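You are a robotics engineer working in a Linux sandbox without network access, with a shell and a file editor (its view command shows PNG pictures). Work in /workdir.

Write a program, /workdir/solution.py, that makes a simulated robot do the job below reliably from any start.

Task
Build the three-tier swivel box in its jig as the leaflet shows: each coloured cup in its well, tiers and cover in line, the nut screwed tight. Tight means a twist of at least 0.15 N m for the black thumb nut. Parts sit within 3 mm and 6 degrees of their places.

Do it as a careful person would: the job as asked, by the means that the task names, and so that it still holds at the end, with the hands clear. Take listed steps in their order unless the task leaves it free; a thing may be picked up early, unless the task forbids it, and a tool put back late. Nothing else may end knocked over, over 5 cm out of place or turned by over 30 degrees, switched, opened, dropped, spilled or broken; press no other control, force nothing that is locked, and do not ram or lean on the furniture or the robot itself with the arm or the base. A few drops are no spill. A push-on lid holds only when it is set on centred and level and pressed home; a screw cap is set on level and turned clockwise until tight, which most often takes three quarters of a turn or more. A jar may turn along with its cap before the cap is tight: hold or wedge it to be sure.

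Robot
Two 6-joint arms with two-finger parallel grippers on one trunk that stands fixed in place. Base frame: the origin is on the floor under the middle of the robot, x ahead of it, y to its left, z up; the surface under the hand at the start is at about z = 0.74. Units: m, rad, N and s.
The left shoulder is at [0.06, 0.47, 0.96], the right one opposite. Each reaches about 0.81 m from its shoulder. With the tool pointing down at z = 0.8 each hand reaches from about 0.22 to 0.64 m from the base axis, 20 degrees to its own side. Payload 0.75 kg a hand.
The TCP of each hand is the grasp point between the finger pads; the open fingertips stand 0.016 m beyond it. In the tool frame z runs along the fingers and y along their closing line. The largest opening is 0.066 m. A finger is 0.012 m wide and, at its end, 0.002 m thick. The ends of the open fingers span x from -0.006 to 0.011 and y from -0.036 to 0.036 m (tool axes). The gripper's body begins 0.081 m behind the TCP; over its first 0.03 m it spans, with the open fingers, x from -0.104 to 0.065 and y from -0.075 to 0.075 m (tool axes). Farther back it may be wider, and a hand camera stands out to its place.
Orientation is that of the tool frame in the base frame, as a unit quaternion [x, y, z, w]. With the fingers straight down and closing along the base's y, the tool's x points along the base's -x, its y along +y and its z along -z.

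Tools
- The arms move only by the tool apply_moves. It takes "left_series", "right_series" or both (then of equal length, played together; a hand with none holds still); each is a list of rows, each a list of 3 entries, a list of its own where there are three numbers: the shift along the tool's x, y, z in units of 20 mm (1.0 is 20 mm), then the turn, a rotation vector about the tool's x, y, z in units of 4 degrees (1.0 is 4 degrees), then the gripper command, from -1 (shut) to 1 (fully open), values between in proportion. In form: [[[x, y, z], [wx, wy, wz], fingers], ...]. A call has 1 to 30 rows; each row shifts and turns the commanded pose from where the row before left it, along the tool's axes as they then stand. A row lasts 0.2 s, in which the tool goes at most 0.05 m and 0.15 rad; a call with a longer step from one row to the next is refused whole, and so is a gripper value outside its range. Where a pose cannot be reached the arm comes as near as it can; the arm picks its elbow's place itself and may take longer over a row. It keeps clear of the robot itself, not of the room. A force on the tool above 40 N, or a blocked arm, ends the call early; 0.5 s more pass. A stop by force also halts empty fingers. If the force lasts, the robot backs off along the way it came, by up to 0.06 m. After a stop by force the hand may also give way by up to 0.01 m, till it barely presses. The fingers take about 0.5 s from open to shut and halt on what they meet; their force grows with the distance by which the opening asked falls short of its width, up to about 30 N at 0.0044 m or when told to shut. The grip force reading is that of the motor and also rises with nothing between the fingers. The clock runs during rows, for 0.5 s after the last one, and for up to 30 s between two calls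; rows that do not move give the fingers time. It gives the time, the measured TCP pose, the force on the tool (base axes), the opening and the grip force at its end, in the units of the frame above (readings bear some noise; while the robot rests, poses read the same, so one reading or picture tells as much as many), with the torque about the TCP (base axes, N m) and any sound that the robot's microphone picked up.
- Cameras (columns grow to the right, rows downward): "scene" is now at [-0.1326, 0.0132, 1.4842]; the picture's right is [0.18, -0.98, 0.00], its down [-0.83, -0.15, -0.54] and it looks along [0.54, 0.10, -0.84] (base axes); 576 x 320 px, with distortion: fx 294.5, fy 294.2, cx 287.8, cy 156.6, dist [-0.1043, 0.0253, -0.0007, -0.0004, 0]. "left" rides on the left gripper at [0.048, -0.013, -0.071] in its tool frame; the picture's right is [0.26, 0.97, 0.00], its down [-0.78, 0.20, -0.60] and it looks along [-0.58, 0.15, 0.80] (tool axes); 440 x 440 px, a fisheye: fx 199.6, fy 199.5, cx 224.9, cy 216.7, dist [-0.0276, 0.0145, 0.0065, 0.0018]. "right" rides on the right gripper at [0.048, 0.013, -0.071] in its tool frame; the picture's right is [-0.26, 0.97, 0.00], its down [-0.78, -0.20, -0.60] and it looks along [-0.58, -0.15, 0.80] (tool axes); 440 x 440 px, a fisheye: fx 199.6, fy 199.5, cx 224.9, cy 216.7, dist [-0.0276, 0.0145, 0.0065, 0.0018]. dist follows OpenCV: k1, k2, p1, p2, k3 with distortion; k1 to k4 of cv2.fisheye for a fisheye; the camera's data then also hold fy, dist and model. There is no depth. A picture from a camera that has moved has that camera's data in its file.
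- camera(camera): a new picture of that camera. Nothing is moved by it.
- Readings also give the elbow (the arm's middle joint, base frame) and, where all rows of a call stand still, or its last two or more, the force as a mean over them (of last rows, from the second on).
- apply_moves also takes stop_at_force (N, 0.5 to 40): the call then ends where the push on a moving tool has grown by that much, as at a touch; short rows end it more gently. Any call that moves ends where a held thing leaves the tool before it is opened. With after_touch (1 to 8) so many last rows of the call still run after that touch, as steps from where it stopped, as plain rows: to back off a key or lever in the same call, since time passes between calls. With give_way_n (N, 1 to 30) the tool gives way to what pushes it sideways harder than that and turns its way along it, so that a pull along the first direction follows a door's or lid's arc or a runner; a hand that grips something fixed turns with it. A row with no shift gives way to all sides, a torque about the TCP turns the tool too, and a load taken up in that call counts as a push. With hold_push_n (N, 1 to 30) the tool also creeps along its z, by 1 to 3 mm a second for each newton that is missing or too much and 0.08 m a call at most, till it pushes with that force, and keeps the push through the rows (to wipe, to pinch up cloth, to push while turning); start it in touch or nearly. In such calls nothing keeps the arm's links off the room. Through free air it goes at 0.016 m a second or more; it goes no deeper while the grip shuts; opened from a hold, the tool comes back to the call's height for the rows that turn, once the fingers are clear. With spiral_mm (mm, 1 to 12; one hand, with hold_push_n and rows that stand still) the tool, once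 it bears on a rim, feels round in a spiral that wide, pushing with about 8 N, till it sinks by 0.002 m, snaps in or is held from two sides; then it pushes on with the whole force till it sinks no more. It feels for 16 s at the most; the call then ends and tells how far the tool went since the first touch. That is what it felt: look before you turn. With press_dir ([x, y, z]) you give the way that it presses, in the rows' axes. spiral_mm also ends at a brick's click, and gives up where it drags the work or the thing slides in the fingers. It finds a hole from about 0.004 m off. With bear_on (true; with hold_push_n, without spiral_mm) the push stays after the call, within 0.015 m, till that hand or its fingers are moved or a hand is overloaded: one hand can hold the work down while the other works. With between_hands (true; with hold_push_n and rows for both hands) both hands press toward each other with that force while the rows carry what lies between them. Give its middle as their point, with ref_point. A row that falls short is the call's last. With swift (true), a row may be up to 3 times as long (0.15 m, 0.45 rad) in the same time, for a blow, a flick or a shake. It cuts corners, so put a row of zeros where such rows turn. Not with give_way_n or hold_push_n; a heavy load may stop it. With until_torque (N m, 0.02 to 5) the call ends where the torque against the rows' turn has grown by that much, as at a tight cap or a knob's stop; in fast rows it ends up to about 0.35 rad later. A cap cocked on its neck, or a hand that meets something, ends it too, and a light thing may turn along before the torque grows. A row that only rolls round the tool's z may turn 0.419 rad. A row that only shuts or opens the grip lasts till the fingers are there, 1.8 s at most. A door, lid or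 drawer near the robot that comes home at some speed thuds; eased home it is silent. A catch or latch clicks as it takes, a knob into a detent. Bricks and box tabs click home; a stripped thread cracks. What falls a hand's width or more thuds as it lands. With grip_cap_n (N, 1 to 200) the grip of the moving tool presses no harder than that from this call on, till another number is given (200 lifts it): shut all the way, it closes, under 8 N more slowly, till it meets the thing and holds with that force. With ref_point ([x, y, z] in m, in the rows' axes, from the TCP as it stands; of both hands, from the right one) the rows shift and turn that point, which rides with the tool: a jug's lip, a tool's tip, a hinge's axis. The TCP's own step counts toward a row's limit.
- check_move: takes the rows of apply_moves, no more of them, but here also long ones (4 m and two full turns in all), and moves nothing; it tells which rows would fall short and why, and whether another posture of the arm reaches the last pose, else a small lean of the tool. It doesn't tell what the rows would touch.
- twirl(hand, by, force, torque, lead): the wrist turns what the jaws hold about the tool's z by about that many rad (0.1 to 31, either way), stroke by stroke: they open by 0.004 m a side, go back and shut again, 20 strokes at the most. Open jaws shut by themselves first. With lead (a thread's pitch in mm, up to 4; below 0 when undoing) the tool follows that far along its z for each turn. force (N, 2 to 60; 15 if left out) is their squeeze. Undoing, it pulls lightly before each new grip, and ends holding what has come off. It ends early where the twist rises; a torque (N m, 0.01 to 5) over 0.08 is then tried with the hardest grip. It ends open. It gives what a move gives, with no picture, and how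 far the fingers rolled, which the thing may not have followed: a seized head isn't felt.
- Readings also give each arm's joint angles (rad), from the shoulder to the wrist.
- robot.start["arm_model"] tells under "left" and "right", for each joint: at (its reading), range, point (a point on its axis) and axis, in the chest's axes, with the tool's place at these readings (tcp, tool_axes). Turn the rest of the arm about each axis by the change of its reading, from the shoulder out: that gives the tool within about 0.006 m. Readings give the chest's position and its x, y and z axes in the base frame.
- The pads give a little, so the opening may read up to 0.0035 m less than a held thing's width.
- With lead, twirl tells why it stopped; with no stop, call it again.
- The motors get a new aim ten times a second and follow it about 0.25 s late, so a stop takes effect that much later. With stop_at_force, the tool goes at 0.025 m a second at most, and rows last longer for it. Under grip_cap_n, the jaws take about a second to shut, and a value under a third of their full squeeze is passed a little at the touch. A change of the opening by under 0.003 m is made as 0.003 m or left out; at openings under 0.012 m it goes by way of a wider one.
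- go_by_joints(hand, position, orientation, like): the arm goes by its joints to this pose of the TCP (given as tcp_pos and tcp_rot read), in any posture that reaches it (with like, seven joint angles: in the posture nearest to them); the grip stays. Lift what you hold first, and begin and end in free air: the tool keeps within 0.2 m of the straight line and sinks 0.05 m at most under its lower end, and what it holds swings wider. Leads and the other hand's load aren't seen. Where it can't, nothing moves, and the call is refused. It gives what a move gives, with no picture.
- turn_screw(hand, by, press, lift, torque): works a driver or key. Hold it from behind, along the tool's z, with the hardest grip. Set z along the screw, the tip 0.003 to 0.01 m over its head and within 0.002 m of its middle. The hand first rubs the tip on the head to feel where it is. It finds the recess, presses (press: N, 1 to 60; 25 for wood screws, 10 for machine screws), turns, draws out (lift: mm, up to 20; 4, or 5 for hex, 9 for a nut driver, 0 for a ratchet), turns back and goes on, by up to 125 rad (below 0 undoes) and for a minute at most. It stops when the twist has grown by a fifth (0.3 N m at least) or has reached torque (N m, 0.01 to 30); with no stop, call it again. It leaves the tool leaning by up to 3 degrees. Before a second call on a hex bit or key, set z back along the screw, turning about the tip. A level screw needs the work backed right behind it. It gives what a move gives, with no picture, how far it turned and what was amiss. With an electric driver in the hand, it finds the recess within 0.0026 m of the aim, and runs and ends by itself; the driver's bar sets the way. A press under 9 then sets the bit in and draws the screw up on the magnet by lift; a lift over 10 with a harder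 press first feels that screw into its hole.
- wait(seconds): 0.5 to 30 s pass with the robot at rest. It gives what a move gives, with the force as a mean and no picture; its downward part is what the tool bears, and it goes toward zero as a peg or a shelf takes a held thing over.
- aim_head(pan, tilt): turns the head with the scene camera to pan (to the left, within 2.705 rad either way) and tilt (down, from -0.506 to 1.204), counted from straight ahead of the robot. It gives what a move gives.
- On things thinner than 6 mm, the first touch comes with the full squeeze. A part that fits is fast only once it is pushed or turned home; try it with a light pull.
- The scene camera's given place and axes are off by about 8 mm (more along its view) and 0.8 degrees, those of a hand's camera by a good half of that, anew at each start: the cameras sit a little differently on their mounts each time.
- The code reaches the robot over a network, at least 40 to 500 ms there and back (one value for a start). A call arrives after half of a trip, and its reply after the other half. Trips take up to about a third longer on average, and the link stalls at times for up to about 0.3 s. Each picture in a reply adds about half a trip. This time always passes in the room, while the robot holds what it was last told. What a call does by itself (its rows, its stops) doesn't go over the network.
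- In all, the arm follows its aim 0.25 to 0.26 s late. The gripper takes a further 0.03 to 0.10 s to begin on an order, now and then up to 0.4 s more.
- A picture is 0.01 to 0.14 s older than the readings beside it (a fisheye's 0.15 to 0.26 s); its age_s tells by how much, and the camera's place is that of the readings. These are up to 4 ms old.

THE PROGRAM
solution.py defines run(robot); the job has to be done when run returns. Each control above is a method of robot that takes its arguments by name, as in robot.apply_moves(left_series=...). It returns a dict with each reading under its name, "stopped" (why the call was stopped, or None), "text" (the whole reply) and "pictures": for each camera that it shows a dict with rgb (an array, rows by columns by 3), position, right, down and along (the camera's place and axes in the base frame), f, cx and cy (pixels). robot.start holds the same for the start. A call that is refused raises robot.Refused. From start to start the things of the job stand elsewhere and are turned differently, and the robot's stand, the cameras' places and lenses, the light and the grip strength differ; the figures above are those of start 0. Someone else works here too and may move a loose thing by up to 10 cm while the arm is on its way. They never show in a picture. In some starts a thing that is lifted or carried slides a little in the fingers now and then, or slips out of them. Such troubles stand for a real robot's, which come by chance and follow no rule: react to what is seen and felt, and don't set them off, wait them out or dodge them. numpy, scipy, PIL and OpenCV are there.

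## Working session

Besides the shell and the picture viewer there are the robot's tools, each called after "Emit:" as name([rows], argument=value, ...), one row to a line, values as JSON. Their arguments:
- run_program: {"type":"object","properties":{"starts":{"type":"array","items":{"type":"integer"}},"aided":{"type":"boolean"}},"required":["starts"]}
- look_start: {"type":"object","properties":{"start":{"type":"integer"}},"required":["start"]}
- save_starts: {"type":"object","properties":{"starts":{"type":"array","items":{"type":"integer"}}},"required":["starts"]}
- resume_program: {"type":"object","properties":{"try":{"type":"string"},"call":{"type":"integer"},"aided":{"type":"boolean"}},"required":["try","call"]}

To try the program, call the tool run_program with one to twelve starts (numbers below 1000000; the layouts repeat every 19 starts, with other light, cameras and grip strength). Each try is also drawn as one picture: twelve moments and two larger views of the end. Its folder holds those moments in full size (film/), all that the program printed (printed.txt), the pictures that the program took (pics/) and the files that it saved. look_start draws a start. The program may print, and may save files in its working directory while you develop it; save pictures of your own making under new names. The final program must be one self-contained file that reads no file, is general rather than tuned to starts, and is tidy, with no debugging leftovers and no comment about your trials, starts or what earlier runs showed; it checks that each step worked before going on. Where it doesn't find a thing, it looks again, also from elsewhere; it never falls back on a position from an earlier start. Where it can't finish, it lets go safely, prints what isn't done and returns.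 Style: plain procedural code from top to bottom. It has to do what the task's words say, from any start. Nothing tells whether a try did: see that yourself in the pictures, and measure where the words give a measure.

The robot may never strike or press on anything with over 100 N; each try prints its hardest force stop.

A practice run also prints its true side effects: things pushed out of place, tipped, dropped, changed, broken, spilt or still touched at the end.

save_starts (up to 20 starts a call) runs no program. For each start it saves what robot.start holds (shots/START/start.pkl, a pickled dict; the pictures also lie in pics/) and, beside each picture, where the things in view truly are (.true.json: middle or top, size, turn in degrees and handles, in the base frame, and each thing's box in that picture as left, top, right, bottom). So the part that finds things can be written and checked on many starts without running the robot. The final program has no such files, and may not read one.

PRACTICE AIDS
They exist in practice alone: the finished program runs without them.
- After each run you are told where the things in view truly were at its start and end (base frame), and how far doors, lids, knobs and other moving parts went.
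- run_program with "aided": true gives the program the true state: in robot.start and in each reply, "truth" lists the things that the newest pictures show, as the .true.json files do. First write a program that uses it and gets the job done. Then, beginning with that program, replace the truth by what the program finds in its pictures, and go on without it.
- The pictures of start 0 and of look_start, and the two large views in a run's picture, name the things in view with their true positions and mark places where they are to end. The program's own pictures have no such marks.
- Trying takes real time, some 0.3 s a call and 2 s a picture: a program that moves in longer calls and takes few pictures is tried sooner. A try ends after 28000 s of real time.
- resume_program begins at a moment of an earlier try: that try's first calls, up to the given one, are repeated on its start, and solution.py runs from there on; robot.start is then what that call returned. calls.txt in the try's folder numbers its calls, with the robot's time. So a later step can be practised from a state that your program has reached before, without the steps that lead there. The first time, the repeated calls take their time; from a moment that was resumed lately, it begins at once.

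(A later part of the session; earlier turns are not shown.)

```bash
cd /workdir && cat src/p6_find.py src/p7_plan.py
```

```text
# ---------------------------------------------------------------- finding things on the table

CELL = 2 * MM
MAP_CORNER = np.array([0.08, -0.7])
MAP_SIZE = (420, 700)
MAP_POINTS = np.dstack([*(np.indices(MAP_SIZE) * CELL + MAP_CORNER[:, None, None]), np.full(MAP_SIZE, TABLE)])
CUP_HUES = {"red": 209, "orange": 186, "yellow": 160, "green": 75, "blue": -9, "purple": 277}


def cells(points):
    return np.clip(np.round((points[..., :2] - MAP_CORNER) / CELL).astype(int), 0, np.array(MAP_SIZE) - 1)


def footprint(points):
    return cv2.convexHull(np.int32(cells(points)[:, ::-1]))


def disc(radius):
    return cv2.getStructuringElement(cv2.MORPH_ELLIPSE, (2 * round(radius / CELL) + 1,) * 2)


def top_view(picture, height, blocks=()):
    """The picture's features laid flat on the map at a height above the table, and which cells it shows."""
    points = at(inv(picture["pose"]) @ shift(z=height), MAP_POINTS)
    pixels = project(picture, points)
    steep = picture["pose"][2, 3] - TABLE - height > 0.38 * np.linalg.norm(points, axis=2)
    shown = in_view(picture, pixels) & (points[..., 2] > 0) & steep
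    coarse = shown[1::3, 1::3].copy()
    for place, planes in blocks:
        coarse[coarse] = ~hidden(at(inv(place), points[1::3, 1::3][coarse]), inv(place)[:3, 3], planes)
    shown &= cv2.erode(cv2.resize(np.uint8(coarse), MAP_SIZE[::-1]), disc(CELL)) > 0
    return cv2.remap(features(picture), np.float32(pixels), None, cv2.INTER_LINEAR), shown


def table_colour(picture):
    """The commonest colour of the middle of the table."""
    view, shown = top_view(picture, 0, picture.get("blocks", ()))
    middle = np.hypot(MAP_POINTS[..., 0] - 0.42, MAP_POINTS[..., 1] / 1.5) < 0.22
    return np.median(view[shown & middle], axis=0)


def unlike_table(view, colour):
    return np.clip((np.linalg.norm(view[..., 1:] - colour[1:], axis=2) - 0.08) / 0.06, 0, 1)


def patches(stuff, shown, length, width, yaws, least):
    """Places where a rounded patch of this size is filled and has bare table round it, best first."""
    reach = round((length / 2 + 0.02) / CELL)
    x, y = (np.indices((2 * reach + 1,) * 2) - reach) * CELL
    corner = width / 2 if length == width else 4 * MM
    filled, bare = np.float32(stuff * shown), np.float32((1 - stuff) * shown)
    rates = []
    for yaw in yaws:
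        along, across = np.abs(x * np.cos(yaw) + y * np.sin(yaw)), np.abs(y * np.cos(yaw) - x * np.sin(yaw))
        out = np.hypot((along - length / 2 + corner).clip(0), (across - width / 2 + corner).clip(0)) - corner
        inner, outer = np.float32(out < -2 * MM), np.float32(np.abs(out - 0.004 - 0.15 * width) < 3 * MM)
        rates.append(cv2.filter2D(filled, -1, inner / inner.sum()) + cv2.filter2D(bare, -1, outer / outer.sum()) - 1)
    best, which = np.max(rates, 0), np.argmax(rates, 0)
    found = []
    while best.max() > least and len(found) < 12:
        near = cv2.GaussianBlur(best, (0, 0), 1.5) + 0.1 * best
        cell = np.unravel_index(np.where(best > least, near, -9).argmax(), MAP_SIZE)
        found.append(upright(*MAP_POINTS[cell], yaws[which[cell]]))
        best[np.linalg.norm(MAP_POINTS - MAP_POINTS[cell], axis=2) < 0.4 * (length + width) / 2 + 0.01] = -1
    return found


def colour_at(picture, pose, points):
    pixels = project(picture, at(inv(picture["pose"]) @ pose, points))
    return np.median(cv2.remap(features(picture), np.float32(pixels[None]), None, cv2.INTER_LINEAR)[0], axis=0)


def lying(millimetres, degrees, kind):
    """The doubt about a part that lies flat."""
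    return spread((millimetres, millimetres, 0.3), (0.1, 0.1, 0.01 if SHAPES[kind]["round"] else degrees))


def fit_part(picture, kind, pose, doubt, blocks, draws=3000):
    """A part's pose in the world and how well the picture bears it out."""
    fit = search(picture, SHAPES[kind], inv(picture["pose"]) @ pose, doubt_at(picture, pose) + doubt, blocks, draws)
    if fit is None:
        return 0, pose
    seen = picture["pose"] @ fit["pose"]
    return fit["score"], upright(*seen[:3, 3], yaw_of(seen))


def name_of(picture, kind, pose, table):
    """What a thing of this shape is, going by its colour."""
    height = SHAPES[kind]["height"] / MM
    if not SHAPES[kind]["round"]:
        light = colour_at(picture, pose, ring(40, 0, height, 8)[:, :3] * [1, 2, 1])
        pale = light[0] > table[0] + 0.04
        return ("cover" if pale else None) if kind == "cover" else "pale tier" if pale else "dark tier"
    light, blue, green = colour_at(picture, pose, ring(0, 0, height, 0.38 * SHAPES[kind]["width"] / MM)[:, :3])
    hue, strength = np.arctan2(green, blue), np.hypot(green, blue)
    if kind == "nut":
        return "nut" if strength < 0.2 and light < table[0] - 0.15 else None
    if kind == "collar":
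        return "collar" if strength > 0.25 and abs(wrap(hue - 160 * DEG)) < 30 * DEG else None
    return min(CUP_HUES, key=lambda name: abs(wrap(hue - CUP_HUES[name] * DEG))) + " cup" if strength > 0.25 else None


def hole_first(picture, pose):
    """The cover's pose with its x towards the end that has the dark hole."""
    darkness = [colour_at(picture, end, ring(POST_X, 0, COVER_HEIGHT, 7)[:, :3])[0]
                - min(colour_at(picture, end, ring(POST_X + x, y, COVER_HEIGHT, 1)[:, :3])[0]
                      for x in (-2, 0, 2) for y in (-2, 0, 2)) for end in (pose, pose @ turn(2, np.pi))]
    return pose @ turn(2, np.pi * np.argmax(darkness)), abs(darkness[0] - darkness[1]) > 0.15


def spot_parts(picture, table, blocks):
    """The parts that lie on the table in a picture: for each name, how good the sight is and the pose."""
    found, taken = {}, np.zeros(MAP_SIZE, np.uint8)
    for kinds, height, least in ((("tier", "cover"), 10, 0.6), (("cup", "nut"), 11, 0.6), (("collar",), 5, 0.55)):
        view, shown = top_view(picture, height * MM, blocks)
        size = np.ptp(SHAPES[kinds[-1]]["body"], axis=0)
        is_round = SHAPES[kinds[0]]["round"]
        yaws = [0] if is_round else np.arange(0, 180, 10) * DEG
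        for place in patches(unlike_table(view, table), shown, size[0], size[0] if is_round else size[1], yaws, least):
            if taken[tuple(cells(place[:3, 3]))]:
                continue
            options = []
            for kind, yaw in [(kind, yaw) for kind in kinds for yaw in ([0, np.pi] if kind == "tier" else [0])]:
                score, pose = fit_part(picture, kind, place @ turn(2, yaw), lying(3.5, 4, kind), blocks, 1000)
                name = name_of(picture, kind, pose, table)
                options += [(score, name, pose, kind)] if name else []
            score, name, pose, kind = max(options, key=lambda option: option[0], default=(0,) * 4)
            pose, sure = hole_first(picture, pose) if name == "cover" else (pose, True)
            if score > (0.58 if is_round else 0.66) and sure:
                cv2.fillConvexPoly(taken, footprint(at(pose, SHAPES[kind]["body"])), 1)
                worth = score - np.linalg.norm(picture["pose"][:3, 3] - pose[:3, 3])
                if worth > found.get(name, [-9])[0]:
                    found[name] = (worth, pose)
    return found


def spot_jigs(picture):
    """Where the scene picture may show the jig, likeliest first."""
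    view, shown = top_view(picture, BOARD[5] * MM)
    stuff, fits = unlike_table(view, table_colour(picture)), []
    for place in patches(stuff, shown, 0.17, 0.09, np.arange(0, 180, 10) * DEG, 0.35)[:5]:
        for pose in (place, place @ turn(2, np.pi)):
            fit = search(picture, JIG, inv(picture["pose"]) @ pose, spread((8, 8, 2), (0.5, 0.5, 4)), [])
            if fit:
                seen = picture["pose"] @ fit["pose"]
                fits.append((fit["score"], upright(*seen[:2, 3], TABLE, yaw_of(seen))))
    return sorted(fits, key=lambda fit: -fit[0])
# ---------------------------------------------------------------- planning

MARGINS = (2 * MM, 4 * MM, 7 * MM, 12 * MM)
PAD = np.array([2.8, 0, 13]) * MM
TIPS_ABOVE_FOOT = {"cup": 6.0, "tier": 8.0, "cover": 3.0, "collar": 1.5, "nut": 6.0}
POST = (POST_X - 3, POST_X + 3, -3, 3, 0, POST_TOP)


def cloud(sections, step):
    """Points that fill a body given by rectangular sections (z, x from, x to, y from, y to)."""
    sections, points = np.array(sections, float), []
    spaced = lambda low, high: np.linspace(low, high, int(np.ceil((high - low) / step)) + 1)
    for z in spaced(sections[0, 0], sections[-1, 0]):
        x0, x1, y0, y1 = [np.interp(z, sections[:, 0], column) for column in sections.T[1:]]
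        points += [(x, y, z) for x in spaced(x0, x1) for y in spaced(y0, y1)]
    return np.array(points) * MM


FINGER_CLOUD = cloud([(-80, -25, 23, 5, 30), (-45, -25, 23, 6, 28), (-32, -20, 18, 5, 24), (16, -2.5, 8.5, 0, 2.5)], 7)
BODY_CLOUD = np.vstack([cloud([(back, *sides), (front, *sides)], 10) for back, front, sides in (
    (-111, -81, (-32, 24, -75, 75)), (-120, -100, (-108, -32, -26, 26)), (-100, -69, (24, 66, -24, 24)))])


def hand_cloud(opening):
    finger = FINGER_CLOUD + [0, opening / 2, 0]
    return np.vstack([finger, finger * [1, -1, 1], BODY_CLOUD])


def part_cloud(kind):
    low, high = SHAPES[kind]["body"].min(0) / MM, SHAPES[kind]["body"].max(0) / MM
    return cloud([(z, low[0], high[0], low[1], high[1]) for z in (0, high[2])], 8)


def robot_heights(x, y):
    """The robot's own deck and arm bases, which overhang the near edge of the table."""
    return np.where((x < 0.175) & (np.abs(np.abs(y) - 0.47) < 0.12), 0.94, np.where(x < 0.185, 0.862, 0))


def ground_heights(job):
    """Heights of what is no part of the job. Whatever isn't seen to be table counts as tall, the leaflet as a slope."""
    x, y = MAP_POINTS[..., 0], MAP_POINTS[..., 1]
    behind = x > job["jig"][0, 3] + 0.08
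    bare = cv2.morphologyEx(np.uint8(job["table"]), cv2.MORPH_OPEN, disc(6 * MM))
    unknown = cv2.fillConvexPoly(np.uint8(behind), cv2.convexHull(cv2.findNonZero(bare)), 1) & (1 - bare)
    for part in job["parts"].values():
        if part["pose"] is not None:
            cv2.polylines(unknown, [footprint(at(part["pose"], SHAPES[part["kind"]]["body"]))], True, 0, 10)
    unknown = cv2.morphologyEx(unknown, cv2.MORPH_OPEN, disc(12 * MM))
    depth = cv2.distanceTransform(unknown, cv2.DIST_L2, 3) * CELL
    heights = TABLE + unknown * np.where(behind, np.minimum(0.02 + 2.6 * depth, 0.3), np.minimum(4 * depth, 0.11))
    return np.float32(np.maximum(heights, robot_heights(x + 0.01, y)))


def height_maps(job, without=None, level=0):
    """Heights of everything on the table, with the box up to a level at least, grown sideways by each margin."""
    bodies = [at(job["jig"], corners(box)) for box in (BOARD, (*BOTTOM_TIER[:5], LEVELS[level]), STOP, POST)]
    bodies += [at(part["pose"], SHAPES[part["kind"]]["body"]) for part in job["parts"].values()
               if part is not without and part["pose"] is not None]
    heights = np.full(MAP_SIZE, TABLE, np.float32)
    for body in sorted(bodies, key=lambda body: body[:, 2].max()):
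        cv2.fillConvexPoly(heights, footprint(body), float(body[:, 2].max()))
    heights = np.maximum(heights, job["ground"])
    return [cv2.dilate(heights, disc(margin)) for margin in MARGINS]


def lift_needed(heights, points):
    return (heights[tuple(cells(points).T)] - points[:, 2]).max()


def open_for(kind):
    return min(FULL_OPENING, SHAPES[kind]["width"] + 16 * MM)


def grasp_pose(kind, along, heading, tilt):
    """The tool's pose in a part's frame, with the lowest corner of the fingertips at its set height."""
    height = (TIPS_ABOVE_FOOT[kind] + 3 * np.cos(tilt) + 5 * abs(np.sin(tilt))) * MM
    return shift(along, 0, height) @ pointing(heading, tilt) @ frame(-PAD)


def grasps(kind, final):
    """The ways to hold a part, each with a cost. What slides down the post is held at its hole, or it would jam."""
    if SHAPES[kind]["round"]:
        fair = 19 if final and kind != "cup" else 25
        return [((tilt / fair) ** 2, grasp_pose(kind, 0, 0, tilt * DEG)) for tilt in range(-24, 50, 6)]
    alongs, tilts = ([POST_X - 1], range(-48, 55, 6)) if final else ([-25, 0, 25], range(-15, 50, 15))
    return [((tilt / 30) ** 2 + 0.5 * (tilt < 0) + abs(along) / 100 + 1.5 * (final and not heading),
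             grasp_pose(kind, along * MM, heading, tilt * DEG))
            for along in alongs for heading in (0, np.pi) for tilt in tilts]


def pose_cost(arm, maps, pose, points, rise):
    """What it costs to have the tool at this pose and to go straight up from it; infinite if it can't."""
    room = joint_room(arm, pose)
    if room > 0.025:
        room = min(room, joint_room(arm, shift(z=rise) @ pose))
    if room <= 0.025:
        return np.inf
    q = joints_for(arm, pose)
    x, y, z = at(forward(arm["hand"], q)[0], points).T
    if (robot_heights(x - 0.004, y) > z).any():
        return np.inf
    points = at(pose, points)
    points[:, 2] -= np.clip((points[:, 2] - points[:, 2].min()) * 0.3, 0, 6 * MM)
    for heights, cost in zip(maps[::-1], (0, 0.4, 1.5, 5)):
        if lift_needed(heights, points) <= 0:
            return cost + 8 * max(0, 0.2 - room) + 10 * max(0, 1.1 - q[2]) ** 2 + 0.15 * abs(q[5])
    return np.inf


def cheapest(options):
    return min(options, key=lambda option: option[0], default=(np.inf, None))


def yaws_of(kind, pose, step=10):
    """A round part may be thought of as turned any way."""
    return [pose @ turn(2, yaw) for yaw in (np.arange(0, 360, step) * DEG if SHAPES[kind]["round"] else [0])]


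def ways_at(job, maps, options, poses, opening, rise=0.05):
    """For each hand and grasp, the cost of holding a part at the best of these poses, and that pose."""
    points = hand_cloud(opening)
    return {(hand, index): cheapest((pose_cost(arm, maps, pose @ grasp, points, rise), pose) for pose in poses)
            for hand, arm in job["arms"].items() for index, (_, grasp) in enumerate(options)}


def ways_to_pick(job, maps, options, part):
    return ways_at(job, maps, options, yaws_of(part["kind"], part["pose"], 5), open_for(part["kind"]))


def best_leg(options, picks, places, care):
    return cheapest((options[index][0] + picks[hand, index][0] + care * places[hand, index][0],
                     {"hand": hand, "grasp": options[index][1], "from": picks[hand, index][1],
                      "to": places[hand, index][1]}) for hand, index in picks)


def resting_places(job, maps, kind):
    """Clear places on the table where both hands reach well; each is a list of poses that come to the same."""
    radius, points = np.linalg.norm(SHAPES[kind]["body"][:, :2], axis=1).max(), part_cloud(kind)
    clear = cv2.distanceTransform(np.uint8((maps[0] < TABLE + MM) & job["table"]), cv2.DIST_L2, 3) * CELL
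    x, y = MAP_POINTS[..., 0], MAP_POINTS[..., 1]
    far = np.hypot(x - 0.06, np.abs(y) + 0.47) - 1.5 * np.minimum(clear - radius, 0.04) + 3 * (0.31 - x).clip(0)
    far[clear < min(radius + 0.02, 0.045)] = np.inf
    for _ in range(10):
        if np.isfinite(far.min()):
            cell = np.unravel_index(far.argmin(), MAP_SIZE)
            far[np.hypot(x - x[cell], y - y[cell]) < 0.06] = np.inf
            poses = [upright(*MAP_POINTS[cell], yaw) for yaw in np.arange(0, 360, 30) * DEG]
            roomy = [pose for pose in poses if lift_needed(maps[-1], at(pose, points)) < MM
                     and job["table"][tuple(cells(at(pose, points)).T)].all()]
            yield from [roomy] if SHAPES[kind]["round"] else [[pose] for pose in roomy]


def plan(job, part, goal, rise):
    """The next carry for a part: straight to its goal, or first to a spot from which that works better."""
    kind, maps = part["kind"], height_maps(job, part)
    final, staging, wide, care = grasps(kind, True), grasps(kind, False), open_for(kind), 1 if kind == "cup" else 2
    places = ways_at(job, maps, final, yaws_of(kind, goal), SHAPES[kind]["width"] + 8 * MM, rise)
    cost, leg = best_leg(final, ways_to_pick(job, maps, final, part), places, care)
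    leg = dict(leg, final=True)
    if cost > 4 + min(final[index][0] + care * place[0] for (_, index), place in places.items()):
        picks = ways_to_pick(job, maps, staging, part)
        for poses in resting_places(job, maps, kind):
            onward = 3 + best_leg(final, ways_at(job, maps, final, poses, wide), places, care)[0]
            if onward < cost - 0.3:
                first_cost, first = best_leg(staging, picks, ways_at(job, maps, staging, poses, wide), 1)
                if onward + 0.5 * first_cost < cost:
                    cost, leg = onward + 0.5 * first_cost, dict(first, final=False)
    return dict(leg, cost=cost) if np.isfinite(cost) else None


def plan_aside(job, part):
    """The carry that brings a part to a spot where it is in easy reach even beside the finished box, or None."""
    kind, options, later = part["kind"], grasps(part["kind"], False), height_maps(job, part, 3)
    picks = ways_to_pick(job, height_maps(job, part), options, part)
    cost, leg = cheapest(best_leg(options, picks, ways_at(job, later, options, poses, open_for(kind)), 2)
                         for poses in resting_places(job, later, kind))
    return leg if np.isfinite(cost) else None


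def hemmed_in(job, part, level):
    """Whether a part gets much harder to pick up once the box has grown to this level."""
    if part["pose"] is None or apart(part["pose"], job["jig"]) > 0.25:
        return False
    options = grasps(part["kind"], False)
    now, later = [min(options[index][0] + cost for (_, index), (cost, _) in
                      ways_to_pick(job, height_maps(job, part, height), options, part).items()) for height in (0, level)]
    return later > now + 3


def travel(job, arm, goal, step=0.025):
    """Rise, go over at the least height that clears everything, and come straight down to the goal."""
    heights, start, part = height_maps(job, arm["held"])[-1], tool(arm), arm["held"]
    points = hand_cloud(arm["opening"])
    if part:
        points = np.vstack([points, at(part["in hand"], part_cloud(part["kind"]))])
    path = [start] + between(arm, start, goal, 0.01, 0.06)
    levels = np.array([pose[2, 3] + max(0, lift_needed(heights, at(pose, points)) + 0.014) for pose in path])
    levels[-1] = max(levels[-1], goal[2, 3] + 0.006)
    steps = np.abs(np.subtract.outer(np.arange(len(path)), np.arange(len(path))))
    levels = (levels - 0.006 * np.maximum(steps - 2, 0)).max(1)
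    marks = [shift(z=level - pose[2, 3]) @ pose for level, pose in zip(levels, path)]
    marks = [start] + marks[:-1:2] + [marks[-1], goal]
    poses = [pose for a, b in zip(marks, marks[1:]) if np.abs(a - b).max() > MM
             for pose in between(arm, a, b, step, 0.13)]
    arm["parked"] = False
    return follow(arm, poses, rest=2)
```

```bash
cd /workdir && cat src/p8_look.py src/p9a_hand.py
```

```text
# ---------------------------------------------------------------- looking

def blocks_for(job, arm, picture, without=None):
    """What may hide things in this picture: the hand, the jig and the parts, but for one of them."""
    camera = inv(picture["pose"])
    blocks = picture["blocks"] + [(camera @ job["jig"], planes) for planes in JIG["solids"] if without is not JIG]
    for part in job["parts"].values():
        if part is not without and part["pose"] is not None:
            pose = picture["tool"] @ part["in hand"] if part is arm["held"] else part["pose"]
            blocks.append((camera @ pose, SHAPES[part["kind"]]["hull"]))
    return blocks


def fit_jig(job, arm, picture, doubt, draws=500):
    """The jig's fit to a picture, or None if that doesn't show enough of it."""
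    doubt = doubt_at(picture, job["jig"]) + doubt
    fit = search(picture, JIG, inv(picture["pose"]) @ job["jig"], doubt, blocks_for(job, arm, picture, JIG), draws, 4)
    return fit if fit and fit["score"] > 0.6 and len(fit["points"]) > 50 else None


def sight_jig(job, arm, picture, draws=500):
    """Calibrate the arm further if the picture shows the jig."""
    fit = fit_jig(job, arm, picture, spread(0.4, 0.1), draws)
    if fit:
        calibrate(arm, job["jig"], picture, fit)
    return fit is not None


def sight_held(arm, picture):
    """Measure how the held part sits in the fingers; if it has slid, look more widely."""
    part, seat = arm["held"], inv(picture["pose"]) @ picture["tool"]
    pads, fits = inv(part["as gripped"]) @ frame(PAD), []
    swing = 1.5 if SHAPES[part["kind"]]["round"] else 9
    for doubt in (spread((0.8, 0.4, 0.8), (0.6, 1, 0.6), pads), spread((4, 0.6, 4), (1, swing, 1), pads)):
        fits.append(search(picture, SHAPES[part["kind"]], seat @ part["as gripped"], doubt, picture["blocks"]))
    if None in fits or max(fit["score"] for fit in fits) < 0.55:
        return False
    change = gap(fits[0]["pose"], fits[1]["pose"])
    slid = (evidence(fits[1]) > evidence(fits[0]) + 0.06 * fits[0]["size"]
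            and (np.linalg.norm(change[:3]) > 1.2 * MM or np.linalg.norm(change[3:]) > DEG))
    part["in hand"] = inv(seat) @ fits[int(slid)]["pose"]
    slid and say("SLID%s%s" % (f1(gap(part["as gripped"], part["in hand"])[:3]), f1(gap(part["as gripped"], part["in hand"])[3:], 57.3)))  # dbg
    if slid:
        part["as gripped"] = part["in hand"]
    return True


def notice(job, arm, picture):
    """Take note of the bare table and the loose parts in a picture; gives the names of those seen."""
    if "table colour" not in arm:
        arm["table colour"] = table_colour(picture)
    camera = inv(picture["pose"])
    blocks = picture["blocks"] + [(camera @ job["jig"], planes - [0, 0, 0, 2 * MM]) for planes in JIG["solids"]]
    blocks += [(camera @ part["pose"], SHAPES[part["kind"]]["hull"]) for part in job["parts"].values()
               if part["placed"] and part["kind"] != "cup"]
    view, shown = top_view(picture, 0, blocks)
    job["table"] |= shown & (cv2.blur(unlike_table(view, arm["table colour"]), (3, 3)) < 0.1)
    seen = []
    for name, (worth, pose) in spot_parts(picture, arm["table colour"], blocks).items():
        part = job["parts"][name]
        if not part["placed"] and (part["pose"] is None or worth > min(part["worth"], 0.5)):
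            part.update(pose=pose, worth=worth)
            cv2.fillConvexPoly(job["table"].view(np.uint8), footprint(at(pose, SHAPES[part["kind"]]["body"])), 1)
            seen.append(name)
    return seen


def view_pose(arm, target, distance, swivel, tilt):
    """A pose within reach from which the hand camera has the target in sight, or None."""
    bearing = np.arctan2(*(target - shoulder(arm["hand"]))[1::-1])
    for more in np.arange(0, 50, 5) * DEG:
        pose = frame(target) @ turn(2, bearing) @ turn(1, -more) @ pointing(swivel, tilt)
        pose = pose @ turn(1, -8 * DEG) @ shift(z=-distance) @ turn(1, 8 * DEG) @ frame(-arm["mount"][:3, 3])
        if joint_room(arm, pose) > 0.08 and pose[2, 3] > TABLE + 0.135:
            return pose
    return None


def park(job, arm):
    travel(job, arm, shift(0.25, -0.42 * SIDE[arm["hand"]], 1.05) @ pointing(0, 0), 0.04)
    arm["parked"] = True


def use(job, hand):
    """Get the other hand out of the way."""
    for other in job["arms"].values():
        if other["hand"] != hand and not other["parked"]:
            park(job, other)
    return job["arms"][hand]


def look_at(job, hand, target, distance, swivel, tilt):
    """Take a picture of a place from above; None if the hand can't get there."""
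    arm = job["arms"][hand]
    pose = view_pose(arm, np.array(target), distance, swivel, tilt)
    if pose is None or lift_needed(height_maps(job)[-1], at(pose, hand_cloud(FULL_OPENING))) > -0.01:
        return None
    use(job, hand)
    if arm["grip"] < 1:
        set_fingers(arm, FULL_OPENING)
    travel(job, arm, pose, 0.035)
    return take_picture(arm)


def calibrate_arm(job, hand):
    """Look at the jig from several sides; gives the pictures, or nothing if the jig isn't borne out."""
    arm, pictures = job["arms"][hand], []
    for distance, swivel, tilt in ((0.28, 0, 0), (0.22, 70, 0), (0.2, 0, 35), (0.22, -70, 0), (0.25, 35, 20),
                                   (0.25, -35, 20), (0.3, 0, 20)):
        picture = look_at(job, hand, at(job["jig"], (0, 0, 0.03)), distance, swivel * DEG * SIDE[hand], tilt * DEG)
        if picture and sight_jig(job, arm, picture, 20000):
            pictures.append(picture)
        if len(pictures) == 4:
            return pictures
    return []


def sweep(job, hand, swivel):
    """Pictures of this hand's half of the table."""
    for x, y in ((-0.13, 0.1), (0.09, 0.1), (0.09, 0.3), (-0.13, 0.3)):
        target = job["jig"][:3, 3] + (x, -y * SIDE[hand], 0)
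        bearing = np.arctan2(*(target - shoulder(hand))[1::-1])
        picture = look_at(job, hand, target, 0.27, swivel * SIDE[hand] - bearing, 15 * DEG * (x > 0))
        if picture:
            sight_jig(job, job["arms"][hand], picture)
            yield picture


def survey(job):
    """Find the jig from the head, calibrate both arms on it and map the table. False if there is no jig."""
    robot = job["robot"]
    for pan, tilt in ((0, 0.9), (0.15, 1.0), (-0.15, 0.8)):
        robot.aim_head(pan=pan, tilt=tilt)
        robot.wait(seconds=0.5)
        scene = dict(robot.camera(camera="scene")["pictures"]["scene"])
        scene["pose"] = given_pose(scene)
        for _, job["jig"] in spot_jigs(scene)[:2]:
            pictures = {}
            for hand, arm in job["arms"].items():
                arm.update(errors=np.zeros(15), sightings=[], doubt=arm["prior"])
            for hand in job["arms"]:
                pictures[hand] = calibrate_arm(job, hand)
                if not pictures[hand]:
                    break
                pictures[hand] += list(sweep(job, hand, 0))
            else:
                for hand, arm in job["arms"].items():
                    for picture in pictures[hand][::-1]:
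                        place_picture(arm, picture)
                        notice(job, arm, picture)
                cv2.fillConvexPoly(job["table"].view(np.uint8), footprint(at(job["jig"], corners(BOARD))), 1)
                job["ground"] = ground_heights(job)
                return True
    return False


def look_for(job, name, near):
    """Search for a part that isn't where it was: round about there first, then the whole table."""
    hands = sorted(job["arms"], key=lambda hand: np.linalg.norm(near - shoulder(hand)))
    for distance, swivel in ((0.24, 0), (0.24, 70), (0.24, -70)):
        picture = look_at(job, hands[0], (near[0], near[1], TABLE), distance, swivel * DEG, 0)
        if picture and name in notice(job, job["arms"][hands[0]], picture):
            return True
    for swivel in (0, 50 * DEG, -40 * DEG):
        for hand in hands:
            if any(name in notice(job, job["arms"][hand], picture) for picture in sweep(job, hand, swivel)):
                return True
    return False


# ---------------------------------------------------------------- picking up and putting down

def sight_part(job, arm, picture, part, doubt, least=0.6):
    """Measure a part that lies about where it is thought to; False if it isn't there."""
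    score, pose = fit_part(picture, part["kind"], part["pose"], doubt, blocks_for(job, arm, picture, part))
    note("part", score=score, moved=gap(part["pose"], pose))  # dbg
    if score > least:
        part["pose"] = pose
    return score > least


def holds(arm, kind):
    return abs(arm["opening"] - SHAPES[kind]["width"] + 1.5 * MM) < 3 * MM


def lose(arm, part):
    """The part is gone from its place or from the fingers: rise clear and mark it as missing."""
    say("LOST")  # dbg
    part.update(pose=None, near=tool(arm)[:3, 3], placed=False)
    arm["held"] = None
    set_fingers(arm, open_for(part["kind"]))
    move(arm, shift(z=0.04) @ tool(arm), 0.015)
    return False


def squeezed(kind, pose):
    """A part's pose in the tool frame once the pads have drawn it into the middle and squared it up."""
    centre = frame(pose[:3, 3] if SHAPES[kind]["round"] else PAD)
    side = pose[:3, 1] * np.sign(pose[1, 1])
    if not SHAPES[kind]["round"]:
        pose = centre @ nudge(np.r_[0, 0, 0, np.cross(side, (0, 1, 0))]) @ inv(centre) @ pose
    return shift(y=-pose[1, 3]) @ pose


def take_hold(job, arm, part, grasp):
    """Come down on a part, measuring it at three heights, and shut the fingers on it."""
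    kind = part["kind"]
    set_fingers(arm, open_for(kind))
    travel(job, arm, shift(z=0.045) @ part["pose"] @ grasp)
    if not sight_part(job, arm, take_picture(arm), part, lying(4, 3, kind)):
        return lose(arm, part)
    move(arm, shift(z=0.013) @ part["pose"] @ grasp, 0.012, rest=2)
    if not sight_part(job, arm, take_picture(arm), part, lying(1.5, 1.5, kind), 0.5):
        return lose(arm, part)
    move(arm, shift(z=0.001) @ part["pose"] @ grasp, 0.004, rest=1)
    settle(arm, part["pose"] @ grasp, 1.3 * MM, tries=3)
    sight_part(job, arm, take_picture(arm), part, lying(1, 1, kind), 0.5)
    note("grasp", miss=miss(arm, part["pose"] @ grasp))  # dbg
    part["in hand"] = part["as gripped"] = squeezed(kind, inv(tool(arm)) @ part["pose"])
    set_fingers(arm, 0)
    arm["held"] = part
    return holds(arm, kind) or lose(arm, part)


def pick(job, arm, part, leg):
    part["pose"] = leg["from"]
    if not take_hold(job, arm, part, leg["grasp"]):
        return False
    move(arm, shift(z=0.02) @ tool(arm), 0.01, rest=2)
    if not holds(arm, part["kind"]):
        return lose(arm, part)
    sight_held(arm, take_picture(arm))
    return True


def carry(job, arm, goal):
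    """Bring the held part to a pose; False if it is lost on the way."""
    part = arm["held"]
    for _ in range(3):
        stopped = travel(job, arm, goal @ inv(part["in hand"]))
        if not holds(arm, part["kind"]):
            return lose(arm, part)
        if not stopped:
            break
    return True


def release(arm, opening):
    part = arm["held"]
    pose = tool(arm) @ part["in hand"]
    part["pose"], arm["held"] = upright(*pose[:3, 3], yaw_of(pose)), None
    set_fingers(arm, opening)
    move(arm, shift(z=0.04) @ tool(arm), 0.012, rest=2)


def put_down(job, arm, goal):
    """Set the held part on the table; False if it is lost on the way."""
    part = arm["held"]
    if not carry(job, arm, shift(z=0.02) @ goal):
        return False
    sight_held(arm, take_picture(arm))
    move(arm, shift(z=-0.003) @ goal @ inv(part["in hand"]), 0.005, rest=1, free=False)
    release(arm, open_for(part["kind"]))
    part["pose"] = goal
    return True
```

```bash
cd /workdir && cat src/p9b_box.py src/p9c_nut.py src/p9d_task.py harness.py
```

```text
# ---------------------------------------------------------------- stacking the box

SLABS = ("pale tier", "dark tier", "cover")
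WELL_DEPTH = 19.0
CUP_LEAD = 5.0
NUT_LEAD = 3.2
PROBES = [(0, 0), (0, 0), (1.5, 0), (-1.5, 0), (0, 1.5), (0, -1.5), (0, 0), (3, 0), (-3, 0),
          (1.5, 2), (-1.5, -2), (1.5, -2), (-1.5, 2), (0, 0)]


def hole_of(kind):
    return np.eye(4) if SHAPES[kind]["round"] else shift(POST_X * MM)


def on_post(job, kind, height, yaw=0.0):
    """The pose of a part that is threaded on the post with its foot so many millimetres above the table."""
    return job["jig"] @ shift(POST_X * MM, 0, height * MM) @ turn(2, yaw) @ inv(hole_of(kind))


def swivelling(kind, height, degrees):
    """The doubt about a part that is on the post."""
    return spread((0.8, 0.8, height), (0.3, 0.3, 0.01 if SHAPES[kind]["round"] else degrees), hole_of(kind))


def in_well(job, x, level):
    """Where a cup is let go: with its foot just inside a well of the topmost tier."""
    tier = job["parts"][SLABS[level - 1]]["pose"] if level else job["jig"]
    return upright(*at(tier, (x * MM, 0, 0))[:2], TABLE + (LEVELS[level] - CUP_LEAD) * MM, 0)


def look_at_box(job, arm):
    """A picture in which the held part is measured and the arm is calibrated afresh."""
    picture = take_picture(arm)
    seen = bool(arm["held"]) and sight_held(arm, picture)
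    seen = seen, sight_jig(job, arm, picture)
    say("".join("yn"[not s] for s in seen[not arm["held"]:]))  # dbg
    return picture


def put_in_well(job, arm, name, goal, x, level):
    """Lower the held cup into its well, let go, and see that it sits there."""
    cup = arm["held"]
    if not carry(job, arm, shift(z=0.022) @ goal):
        return False
    picture = look_at_box(job, arm)
    if level:
        sight_part(job, arm, picture, job["parts"][SLABS[level - 1]], swivelling("tier", 0.2, 1.5))
    goal = frame(in_well(job, x, level)[:3, 3], goal[:3, :3])
    move(arm, shift(z=0.013) @ goal @ inv(cup["in hand"]), 0.004, rest=1)
    settle(arm, shift(z=0.011) @ goal @ inv(cup["in hand"]), 1.2 * MM, cup["in hand"])
    note("lined", miss=miss(arm, goal @ inv(cup["in hand"]), cup["in hand"]))  # dbg
    move(arm, goal @ inv(cup["in hand"]), 0.004, rest=1, free=False)
    if not holds(arm, "cup"):
        return lose(arm, cup)
    release(arm, SHAPES["cup"]["width"] + 8 * MM)
    cup["pose"] = shift(z=(CUP_LEAD - WELL_DEPTH) * MM) @ goal
    picture = look_at_box(job, arm)
    doubt = doubt_at(picture, cup["pose"]) + spread((1.2, 1.2, 0.7), (1, 1, 0.01))
    fit = search(picture, CUP_MOUTH, inv(picture["pose"]) @ cup["pose"], doubt, picture["blocks"])
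    fit and say("home%.2f%s" % (fit["score"], f1(gap(cup["pose"], picture["pose"] @ fit["pose"])[:3])))  # dbg
    if fit and fit["score"] > 0.5 and name_of(picture, "cup", picture["pose"] @ fit["pose"], None) == name:
        return True
    return lose(arm, cup)


def sunk(job, arm):
    """How many millimetres the held part's hole is down the post: the less of what joints and picture tell."""
    part, picture = arm["held"], take_picture(arm)
    sight_held(arm, picture)
    hole = inv(picture["pose"]) @ picture["tool"] @ part["in hand"] @ hole_of(part["kind"])
    fit = fit_jig(job, arm, picture, spread(1, 0.3))
    jigs = [inv(picture["pose"]) @ job["jig"]] + ([fit["pose"]] if fit else [])
    say("dip%.1f/%s" % (POST_TOP - (inv(jigs[0]) @ hole)[2, 3] / MM, fit and f1((inv(fit["pose"]) @ hole)[:3, 3] - np.array([POST_X, 0, POST_TOP]) * MM)))  # dbg
    return min(POST_TOP - (inv(jig) @ hole)[2, 3] / MM for jig in jigs)


def find_post(job, arm, entry):
    """Dip the held part onto the post's tip until its hole takes it. The post is loose, so a miss is lifted off."""
    part, hole = arm["held"], hole_of(arm["held"]["kind"])
    for along, across in PROBES:
        look_at_box(job, arm)
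        aim = frame(turn(2, yaw_of(tool(arm)))[:3, :2] @ (along * MM, across * MM)) @ entry
        move(arm, shift(z=0.007) @ aim @ inv(part["in hand"]), 0.004, rest=2)
        look_at_box(job, arm)
        settle(arm, shift(z=0.005) @ aim @ inv(part["in hand"]), 0.5 * MM, part["in hand"] @ hole)
        note("lined", miss=miss(arm, aim @ inv(part["in hand"]), part["in hand"] @ hole))  # dbg
        for push, promising in ((7.5, 0.7), (11, 3), (14, np.inf)):
            move(arm, shift(z=-push * MM) @ aim @ inv(part["in hand"]), 0.003, rest=2, free=False)
            if not holds(arm, part["kind"]):
                return lose(arm, part)
            depth = sunk(job, arm)
            if depth > (NUT_LEAD - 0.8 if part["kind"] == "nut" else 5):
                return True
            if depth < promising:
                break
        move(arm, shift(z=0.018) @ entry @ inv(part["in hand"]), 0.008, rest=2)
    raise RuntimeError("its hole does not take the post")


def slide_down(arm, goal):
    """Lower the held part along the post a little at a time, so that it is never forced where it binds."""
    part, hole, tries = arm["held"], hole_of(arm["held"]["kind"]), 3
    left = lambda: miss(arm, goal @ inv(part["in hand"]), part["in hand"] @ hole)[2]
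    while tries and left() > 0.5 * MM and holds(arm, part["kind"]):
        before = left()
        height = max(before - 0.013, -0.003 * (4 - tries))
        move(arm, shift(z=height) @ goal @ inv(part["in hand"]), 0.005, rest=2, free=False)
        note("down", miss=miss(arm, goal @ inv(part["in hand"]), part["in hand"] @ hole))  # dbg
        if left() > before - 0.003:
            tries -= 1
            sight_held(arm, take_picture(arm))


def height_on_post(job, arm, part, heights):
    """Look for a part on the post near each of these heights; gives the height found, or None."""
    kind, picture, fits = part["kind"], look_at_box(job, arm), []
    yaw = yaw_of(inv(job["jig"]) @ part["pose"])
    for height in heights:
        fits.append(fit_part(picture, kind, on_post(job, kind, height, yaw), swivelling(kind, 1.5, 2),
                             blocks_for(job, arm, picture, part)))
    score, part["pose"] = max(fits, key=lambda fit: fit[0])
    say("seat%.2f%s,%.1f" % (score, f1(gap(on_post(job, kind, heights[0]), part["pose"] @ hole_of(kind) @ turn(2, -yaw_of(inv(job["jig"]) @ part["pose"])) @ inv(hole_of(kind)))[:3]), yaw_of(inv(job["jig"]) @ part["pose"]) / DEG))  # dbg
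    return (part["pose"][2, 3] - TABLE) / MM if score > 0.5 else None


def put_on_post(job, arm, goal, grasp):
    """Thread the held part on the post, take it down, let go, and see that it is down."""
    part = arm["held"]
    kind, seat = part["kind"], (goal[2, 3] - TABLE) / MM
    entry = shift(z=(POST_TOP - seat) * MM) @ goal
    if not carry(job, arm, shift(z=0.024) @ entry) or not find_post(job, arm, entry):
        return False
    snapshot("entered", job)  # dbg
    for _ in range(4):
        if kind != "nut":
            slide_down(arm, goal)
        release(arm, open_for(kind))
        height = height_on_post(job, arm, part, (seat, (part["pose"][2, 3] - TABLE) / MM))
        if height is None:
            return lose(arm, part)
        if height < seat + 2:
            part["pose"][2, 3] = goal[2, 3]
            return True
        if not take_hold(job, arm, part, grasp):
            return False
    raise RuntimeError("it sticks on the post")


def square_up(job):
    """Swivel each tier and the cover against the jig's stop with the shut fingertips."""
    maps, points, options = height_maps(job), hand_cloud(0), []
    for hand, arm in job["arms"].items():
        for heading, tilt in ((heading, tilt) for heading in (75, 90, 105) for tilt in (34, 42, 50)):
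            touches = [job["jig"] @ shift(-55 * MM, -21 * MM, height * MM) @ pointing(heading * DEG, tilt * DEG)
                       @ shift(2 * MM, 0, -16 * MM) for height in (LEVELS[:3] + LEVELS[1:4]) / 2]
            starts = [frame(-0.028 * job["jig"][:3, 1]) @ touch for touch in touches]
            cost = max(pose_cost(arm, maps, start, points, 0.03) for start in starts)
            options.append((cost if min(joint_room(arm, touch) for touch in touches) > 0.05 else np.inf,
                            (hand, starts, touches)))
    cost, (hand, starts, touches) = cheapest(options)
    if not np.isfinite(cost):
        raise RuntimeError("the side of the box is out of reach")
    arm = use(job, hand)
    set_fingers(arm, 0)
    travel(job, arm, starts[0])
    for start, touch in zip(starts, touches):
        move(arm, start, 0.01, rest=1)
        move(arm, touch, 0.004, rest=2, free=False)
        note("down", miss=miss(arm, touch))  # dbg
        move(arm, start, 0.008, rest=1)
    move(arm, shift(z=0.05) @ starts[-1], 0.015)


def out_of_line(job):
    """The names of the slabs that a look from the side doesn't show in line with the jig."""
    hands = sorted(job["arms"], key=lambda hand: job["arms"][hand]["parked"])
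    for hand, tilt in ((hand, tilt) for hand in hands for tilt in (25, 10)):
        target = at(job["jig"], (0, 0, 0.05))
        bearing = np.arctan2(*(target - shoulder(hand))[1::-1])
        picture = look_at(job, hand, target, 0.19, yaw_of(job["jig"]) + np.pi / 2 - bearing, tilt * DEG)
        if picture and sight_jig(job, job["arms"][hand], picture):
            break
    else:
        return list(SLABS)
    askew, camera = [], inv(picture["pose"])
    for level, name in enumerate(SLABS):
        part = job["parts"][name]
        blocks = picture["blocks"] + [(camera @ on_post(job, job["parts"][other]["kind"], LEVELS[above]),
                                       SHAPES[job["parts"][other]["kind"]]["solids"][0])
                                      for above, other in enumerate(SLABS) if above > level]
        score, pose = fit_part(picture, part["kind"], on_post(job, part["kind"], LEVELS[level]),
                               swivelling(part["kind"], 0.3, 2), blocks)
        off = gap(on_post(job, part["kind"], LEVELS[level]), pose)
        say("line%.2f%s,%.1f" % (score, f1(off[:3]), off[5] / DEG))  # dbg
        if score < 0.45 or np.hypot(*off[:2]) > 2.3 * MM or abs(off[5]) > 2.5 * DEG:
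            askew.append(name)
    return askew


# ---------------------------------------------------------------- screwing the nut

PITCH = 1.0
FREE_TURNS = (POST_TOP - NUT_LEAD - LEVELS[4]) / PITCH


def nut_pose(job, heading):
    """Where the turns made so far have brought the nut, with its x towards a heading."""
    height = max(POST_TOP - NUT_LEAD - PITCH * job["turns"], LEVELS[4])
    return frame(on_post(job, "nut", height)[:3, 3]) @ turn(2, heading)


def best_stroke(job):
    """The hand, the grasp and the headings, clockwise, that turn the nut in few strokes with a well bent elbow."""
    maps, points, options = height_maps(job, job["parts"]["nut"]), hand_cloud(open_for("nut")), []
    for hand, arm in job["arms"].items():
        headings = np.arctan2(*(nut_pose(job, 0)[:3, 3] - shoulder(hand))[1::-1]) + np.arange(120, -121, -5) * DEG
        for tilt in range(0, 50, 6):
            grasp = grasp_pose("nut", 0, 0, tilt * DEG)
            poses = [nut_pose(job, heading) @ grasp for heading in headings]
            costs = np.array([pose_cost(arm, maps, pose, points, 0.03) for pose in poses])
            elbows = np.array([joints_for(arm, pose)[2] for pose in poses])
            for least, penalty in ((0.78, 0), (0.68, 1), (0.55, 3)):
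                good = (costs < 4.5) & (elbows > least)
                for span in np.split(np.arange(len(good)), np.flatnonzero(np.diff(good)) + 1):
                    if len(span) > 5 and good[span[0]]:
                        options.append((60 / len(span) + (tilt / 30) ** 2 + 0.3 * costs[span].mean() + penalty,
                                        (hand, grasp, headings[span[0]], headings[span[-1]])))
    if not options:
        raise RuntimeError("the nut is out of reach for turning")
    return cheapest(options)[1]


def stroke(job, arm, grasp, start, end, until):
    """Turn the gripped nut from one heading towards another. Gives the heading reached and the twists felt."""
    heading, twists = start, []
    while heading > end and job["turns"] < until and holds(arm, "nut"):
        step = min(heading - end, (60 if job["turns"] < FREE_TURNS - 1.2 else 20) * DEG)
        poses = []
        for _ in range(int(np.ceil(step / 0.12))):
            heading -= step / np.ceil(step / 0.12) + 1e-9
            job["turns"] += step / np.ceil(step / 0.12) / (2 * np.pi)
            poses.append(nut_pose(job, heading) @ grasp)
        if follow(arm, poses, rest=3, free=False):
            break
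        job["twists"].append(arm["twist"])
        say("%.2f" % job["twists"][-1])  # dbg
        if is_tight(job):
            break
    return heading


def is_tight(job):
    return sum(twist > 0.26 for twist in job["twists"][-3:]) >= 2


def grip_nut(job, arm, grasp, heading):
    """Shut the fingers on the nut, but only once they truly stand round it."""
    goal = nut_pose(job, heading) @ grasp
    for _ in range(3):
        look_at_box(job, arm)
        settle(arm, goal, 0.8 * MM, inv(grasp), 3)
        off = miss(arm, goal, inv(grasp))
        note("grasp", miss=off)  # dbg
        if np.hypot(*off[:2]) < 2.5 * MM and abs(off[2]) < 5 * MM:
            set_fingers(arm, 0)
            return holds(arm, "nut")
        move(arm, shift(z=0.012) @ goal, 0.005, rest=1)
        move(arm, goal, 0.004, rest=2)
    return False


def screw(job, until):
    """Turn the nut clockwise, stroke by stroke, until it has made so many turns in all or is tight."""
    hand, grasp, start, end = best_stroke(job)
    say("\nscrew %s t%.0f %.0f" % (hand[0], np.arccos(-grasp[2, 2]) / DEG, (start - end) / DEG))  # dbg
    arm, nut, misses = use(job, hand), job["parts"]["nut"], 0
    set_fingers(arm, open_for("nut"))
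    travel(job, arm, shift(z=0.02) @ nut_pose(job, start) @ grasp)
    look_at_box(job, arm)
    move(arm, nut_pose(job, start) @ grasp, 0.005, rest=2)
    while not is_tight(job) and job["turns"] < until and misses < 4:
        say("| %.1f" % job["turns"])  # dbg
        gripped = grip_nut(job, arm, grasp, start)
        misses += not gripped
        heading = stroke(job, arm, grasp, start, end, until) if gripped else start
        set_fingers(arm, open_for("nut"))
        if gripped and not is_tight(job) and job["turns"] < until:
            follow(arm, [nut_pose(job, back) @ grasp for back in np.arange(start, heading, -0.12)[::-1]], rest=2)
    move(arm, shift(z=0.04) @ tool(arm), 0.012, rest=2)
    nut["pose"] = nut_pose(job, 0)
    return height_on_post(job, arm, nut, [(nut["pose"][2, 3] - TABLE) / MM])


# ---------------------------------------------------------------- the job

STEPS = [("red cup", FAR_WELL_X, 0), ("yellow cup", NEAR_WELL_X, 0), ("pale tier", 0, 0),
         ("green cup", FAR_WELL_X, 1), ("orange cup", NEAR_WELL_X, 1), ("dark tier", 0, 1),
         ("blue cup", FAR_WELL_X, 2), ("purple cup", NEAR_WELL_X, 2), ("cover", 0, 2),
         ("collar", POST_X, 3), ("nut", POST_X, 4)]


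def find(job, name):
    """The part, looked for first if it isn't known where it is."""
    part = job["parts"][name]
    if part["pose"] is None:
        if not look_for(job, name, part["near"]):
            raise RuntimeError(f"the {name} is nowhere to be seen")
        job["ground"] = ground_heights(job)
    return part


def set_aside(job, name):
    """Move a loose part to a free spot; False if there is no way to."""
    for _ in range(3):
        part = find(job, name)
        leg = plan_aside(job, part)
        if leg is None:
            break
        note("leg", name=name, leg=dict(leg, final=False, cost=0))  # dbg
        arm = use(job, leg["hand"])
        if pick(job, arm, part, leg) and put_down(job, arm, leg["to"]):
            return True
    return False


def make_room(job, name, moved):
    """Set aside the nearest loose neighbour of a part that hasn't been moved for it yet."""
    distances = {other: cdist(*[at(job["parts"][which]["pose"], part_cloud(job["parts"][which]["kind"]))
                                for which in (name, other)]).min()
                 for other, part in job["parts"].items() if part["pose"] is not None and not part["placed"]}
    for other in sorted(distances, key=distances.get):
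        if other != name and other not in moved and distances[other] < 0.1:
            moved.add(other)
            if set_aside(job, other):
                return
    raise RuntimeError(f"the {name} is out of reach")


def goal_of(job, kind, x, level):
    """Where a part is let go, and how far above that the hand has to start."""
    if kind == "cup":
        return in_well(job, x, level), 0.022
    height = POST_TOP - NUT_LEAD if kind == "nut" else LEVELS[level]
    return on_post(job, kind, height, 1.5 * DEG), (POST_TOP - height + 20) * MM


def install(job, name, x, level):
    """Fetch one part and put it in its place, starting over whenever it gets lost."""
    moved = set()
    for _ in range(12):
        part = find(job, name)
        leg = plan(job, part, *goal_of(job, part["kind"], x, level))
        if leg is None:
            snapshot("noplan", job)  # dbg
            make_room(job, name, moved)
            continue
        note("leg", name=name, leg=leg)  # dbg
        snapshot("leg", job)  # dbg
        arm = use(job, leg["hand"])
        if not pick(job, arm, part, leg):
            continue
        if not leg["final"]:
            put_down(job, arm, leg["to"])
        elif part["kind"] == "cup":
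            part["placed"] = put_in_well(job, arm, name, leg["to"], x, level)
        else:
            part["placed"] = put_on_post(job, arm, leg["to"], leg["grasp"])
        if part["placed"]:
            return
    raise RuntimeError(f"the {name} was lost too often")


def build(job):
    """Put all parts in, in their order; what the growing box would wall in is fetched out beforehand."""
    for index, (name, x, level) in enumerate(STEPS):
        for later, _, _ in STEPS[index + 1:] if name in SLABS else []:
            if hemmed_in(job, job["parts"][later], level + 1):
                set_aside(job, later)
        install(job, name, x, level)


def fasten(job):
    """Run the nut nearly down, bring the tiers in line while they still swivel, and tighten it."""
    snapshot("fasten", job)  # dbg
    screw(job, FREE_TURNS - 1)
    for _ in range(3):
        square_up(job)
        if not out_of_line(job):
            break
    snapshot("tighten", job)  # dbg
    height = screw(job, FREE_TURNS + 3)
    if not is_tight(job) or height is None or height > LEVELS[4] + 2:
        raise RuntimeError("the nut is not felt and seen to be tight")
    askew = out_of_line(job)
    if askew:
        raise RuntimeError("not seen in line: " + ", ".join(askew))


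def run(robot):
    job = {"robot": robot, "arms": {hand: new_arm(robot, hand) for hand in SIDE}, "jig": shift(2, 0, TABLE),
           "table": np.zeros(MAP_SIZE, bool), "ground": np.full(MAP_SIZE, TABLE, np.float32), "parts": {},
           "turns": 0.0, "twists": []}
    for name, _, _ in STEPS:
        job["parts"][name] = {"kind": name.split()[-1], "pose": None, "placed": False, "near": np.array([0.45, 0, TABLE])}
    try:
        for hand, arm in job["arms"].items():
            fit_mount(arm, robot.start["pictures"][hand])
            park(job, arm)
        if not survey(job):
            raise RuntimeError("the jig is nowhere to be seen")
        snapshot("surveyed", job)  # dbg
        say("missing %s" % [name for name, part in job["parts"].items() if part["pose"] is None])  # dbg
        build(job)
        fasten(job)
        print("The box is built and the nut is tight.")
    except (RuntimeError, robot.Refused) as trouble:
        snapshot("trouble", job)  # dbg
        left = [name for name, part in job["parts"].items() if not part["placed"]]
        print("Not done:", ", ".join(left + ["tightening the nut"]), "-", trouble)
    for arm in job["arms"].values():
        if arm["held"]:
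            put_down(job, arm, arm["held"]["pose"])
        if not arm["parked"]:
            park(job, arm)


# ---- development harness
import pickle, traceback, time, copy
LOG = []
STATE = {}


def _light(x):
    if isinstance(x, dict):
        return {k: _light(v) for k, v in x.items() if k not in ("rgb", "features", "edge maps", "robot", "blocks", "views", "sightings", "maps", "heights", "text")}
    if isinstance(x, (list, tuple)):
        return type(x)(_light(v) for v in x)
    return x.copy() if isinstance(x, np.ndarray) else x


class Proxy:
    def __init__(s, robot):
        s._r = robot; s.start = robot.start; s.Refused = robot.Refused; s.n = getattr(s, "n", 0); s.last = robot.start; s.truth = robot.start.get("truth")

    def __getattr__(s, name):
        f = getattr(s._r, name)
        def call(**kw):
            r = f(**kw); s.n += 1
            for p in (r.get("pictures") or {}).values():
                p["call"] = s.n
            if "t" in r: s.last = r
            if r.get("truth"): s.truth = r["truth"]
            LOG.append(dict(kind="call", n=s.n, name=name, args=kw, reply=_light(r), text=r["text"][:r["text"].find("truth")] if "truth" in r["text"] else r["text"]))
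            extra = [l for l in r["text"].split("\n") if l.split(":")[0] not in r and "joints allow" not in l and l != "taken" and "mean force" not in l and not l.startswith("truth")]
            if r["stopped"] or extra: print("!!", s.n, str(r["stopped"])[:70], str([l for l in extra if not l.startswith("stopped")])[:90])
            return r
        return call


def note(kind, **kw):
    LOG.append(dict(_light(kw), kind=kind, n=STATE["robot"].n))


f1 = lambda v, k=1000: str(np.round(np.asarray(v) * k, 1).tolist()).replace(" ", "")


def say(what):
    note("say", what=what)


def snapshot(tag, thing):
    def strip(x):
        if isinstance(x, dict):
            return {k: (None if k == "robot" else strip(v)) for k, v in x.items() if k not in ("rgb", "features", "edge maps")}
        return x
    LOG.append(dict(kind="snap", tag=tag, n=STATE["robot"].n, data=pickle.dumps(strip(thing))))


def things(robot):
    t = robot.truth
    return t["things"] if isinstance(t, dict) else t


def _spy(name):
    inner = globals()[name]
    def spy(picture, shape, guess, *a, **k):
        STATE["depth"] = STATE.get("depth", 0) + 1
        fit = inner(picture, shape, guess, *a, **k)
        STATE["depth"] -= 1
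        if STATE["depth"] == 0:
            what = "jig" if shape is JIG else next((n for n, s in SHAPES.items() if s is shape), "other")
            note("fit", call=picture.get("call"), what=what, guess=guess, fit=fit, cam=picture.get("pose"), tool=picture.get("tool"))
        return fit
    globals()[name] = spy


_spy("refine"); _spy("search")
_run = run


def run(robot):
    LOG.append(dict(kind="first", reply=_light(robot.start))); STATE["robot"] = Proxy(robot); STATE["robot"].n = globals().get("RESUME_AT", 0)
    try:
        _run(STATE["robot"])
    except Exception:
        print(traceback.format_exc()[-900:])
    finally:
        print("calls", STATE["robot"].n, "t", STATE["robot"].last["t"], "cpu", round(time.process_time()))
        pickle.dump(LOG, open("log.pkl", "wb"))
```

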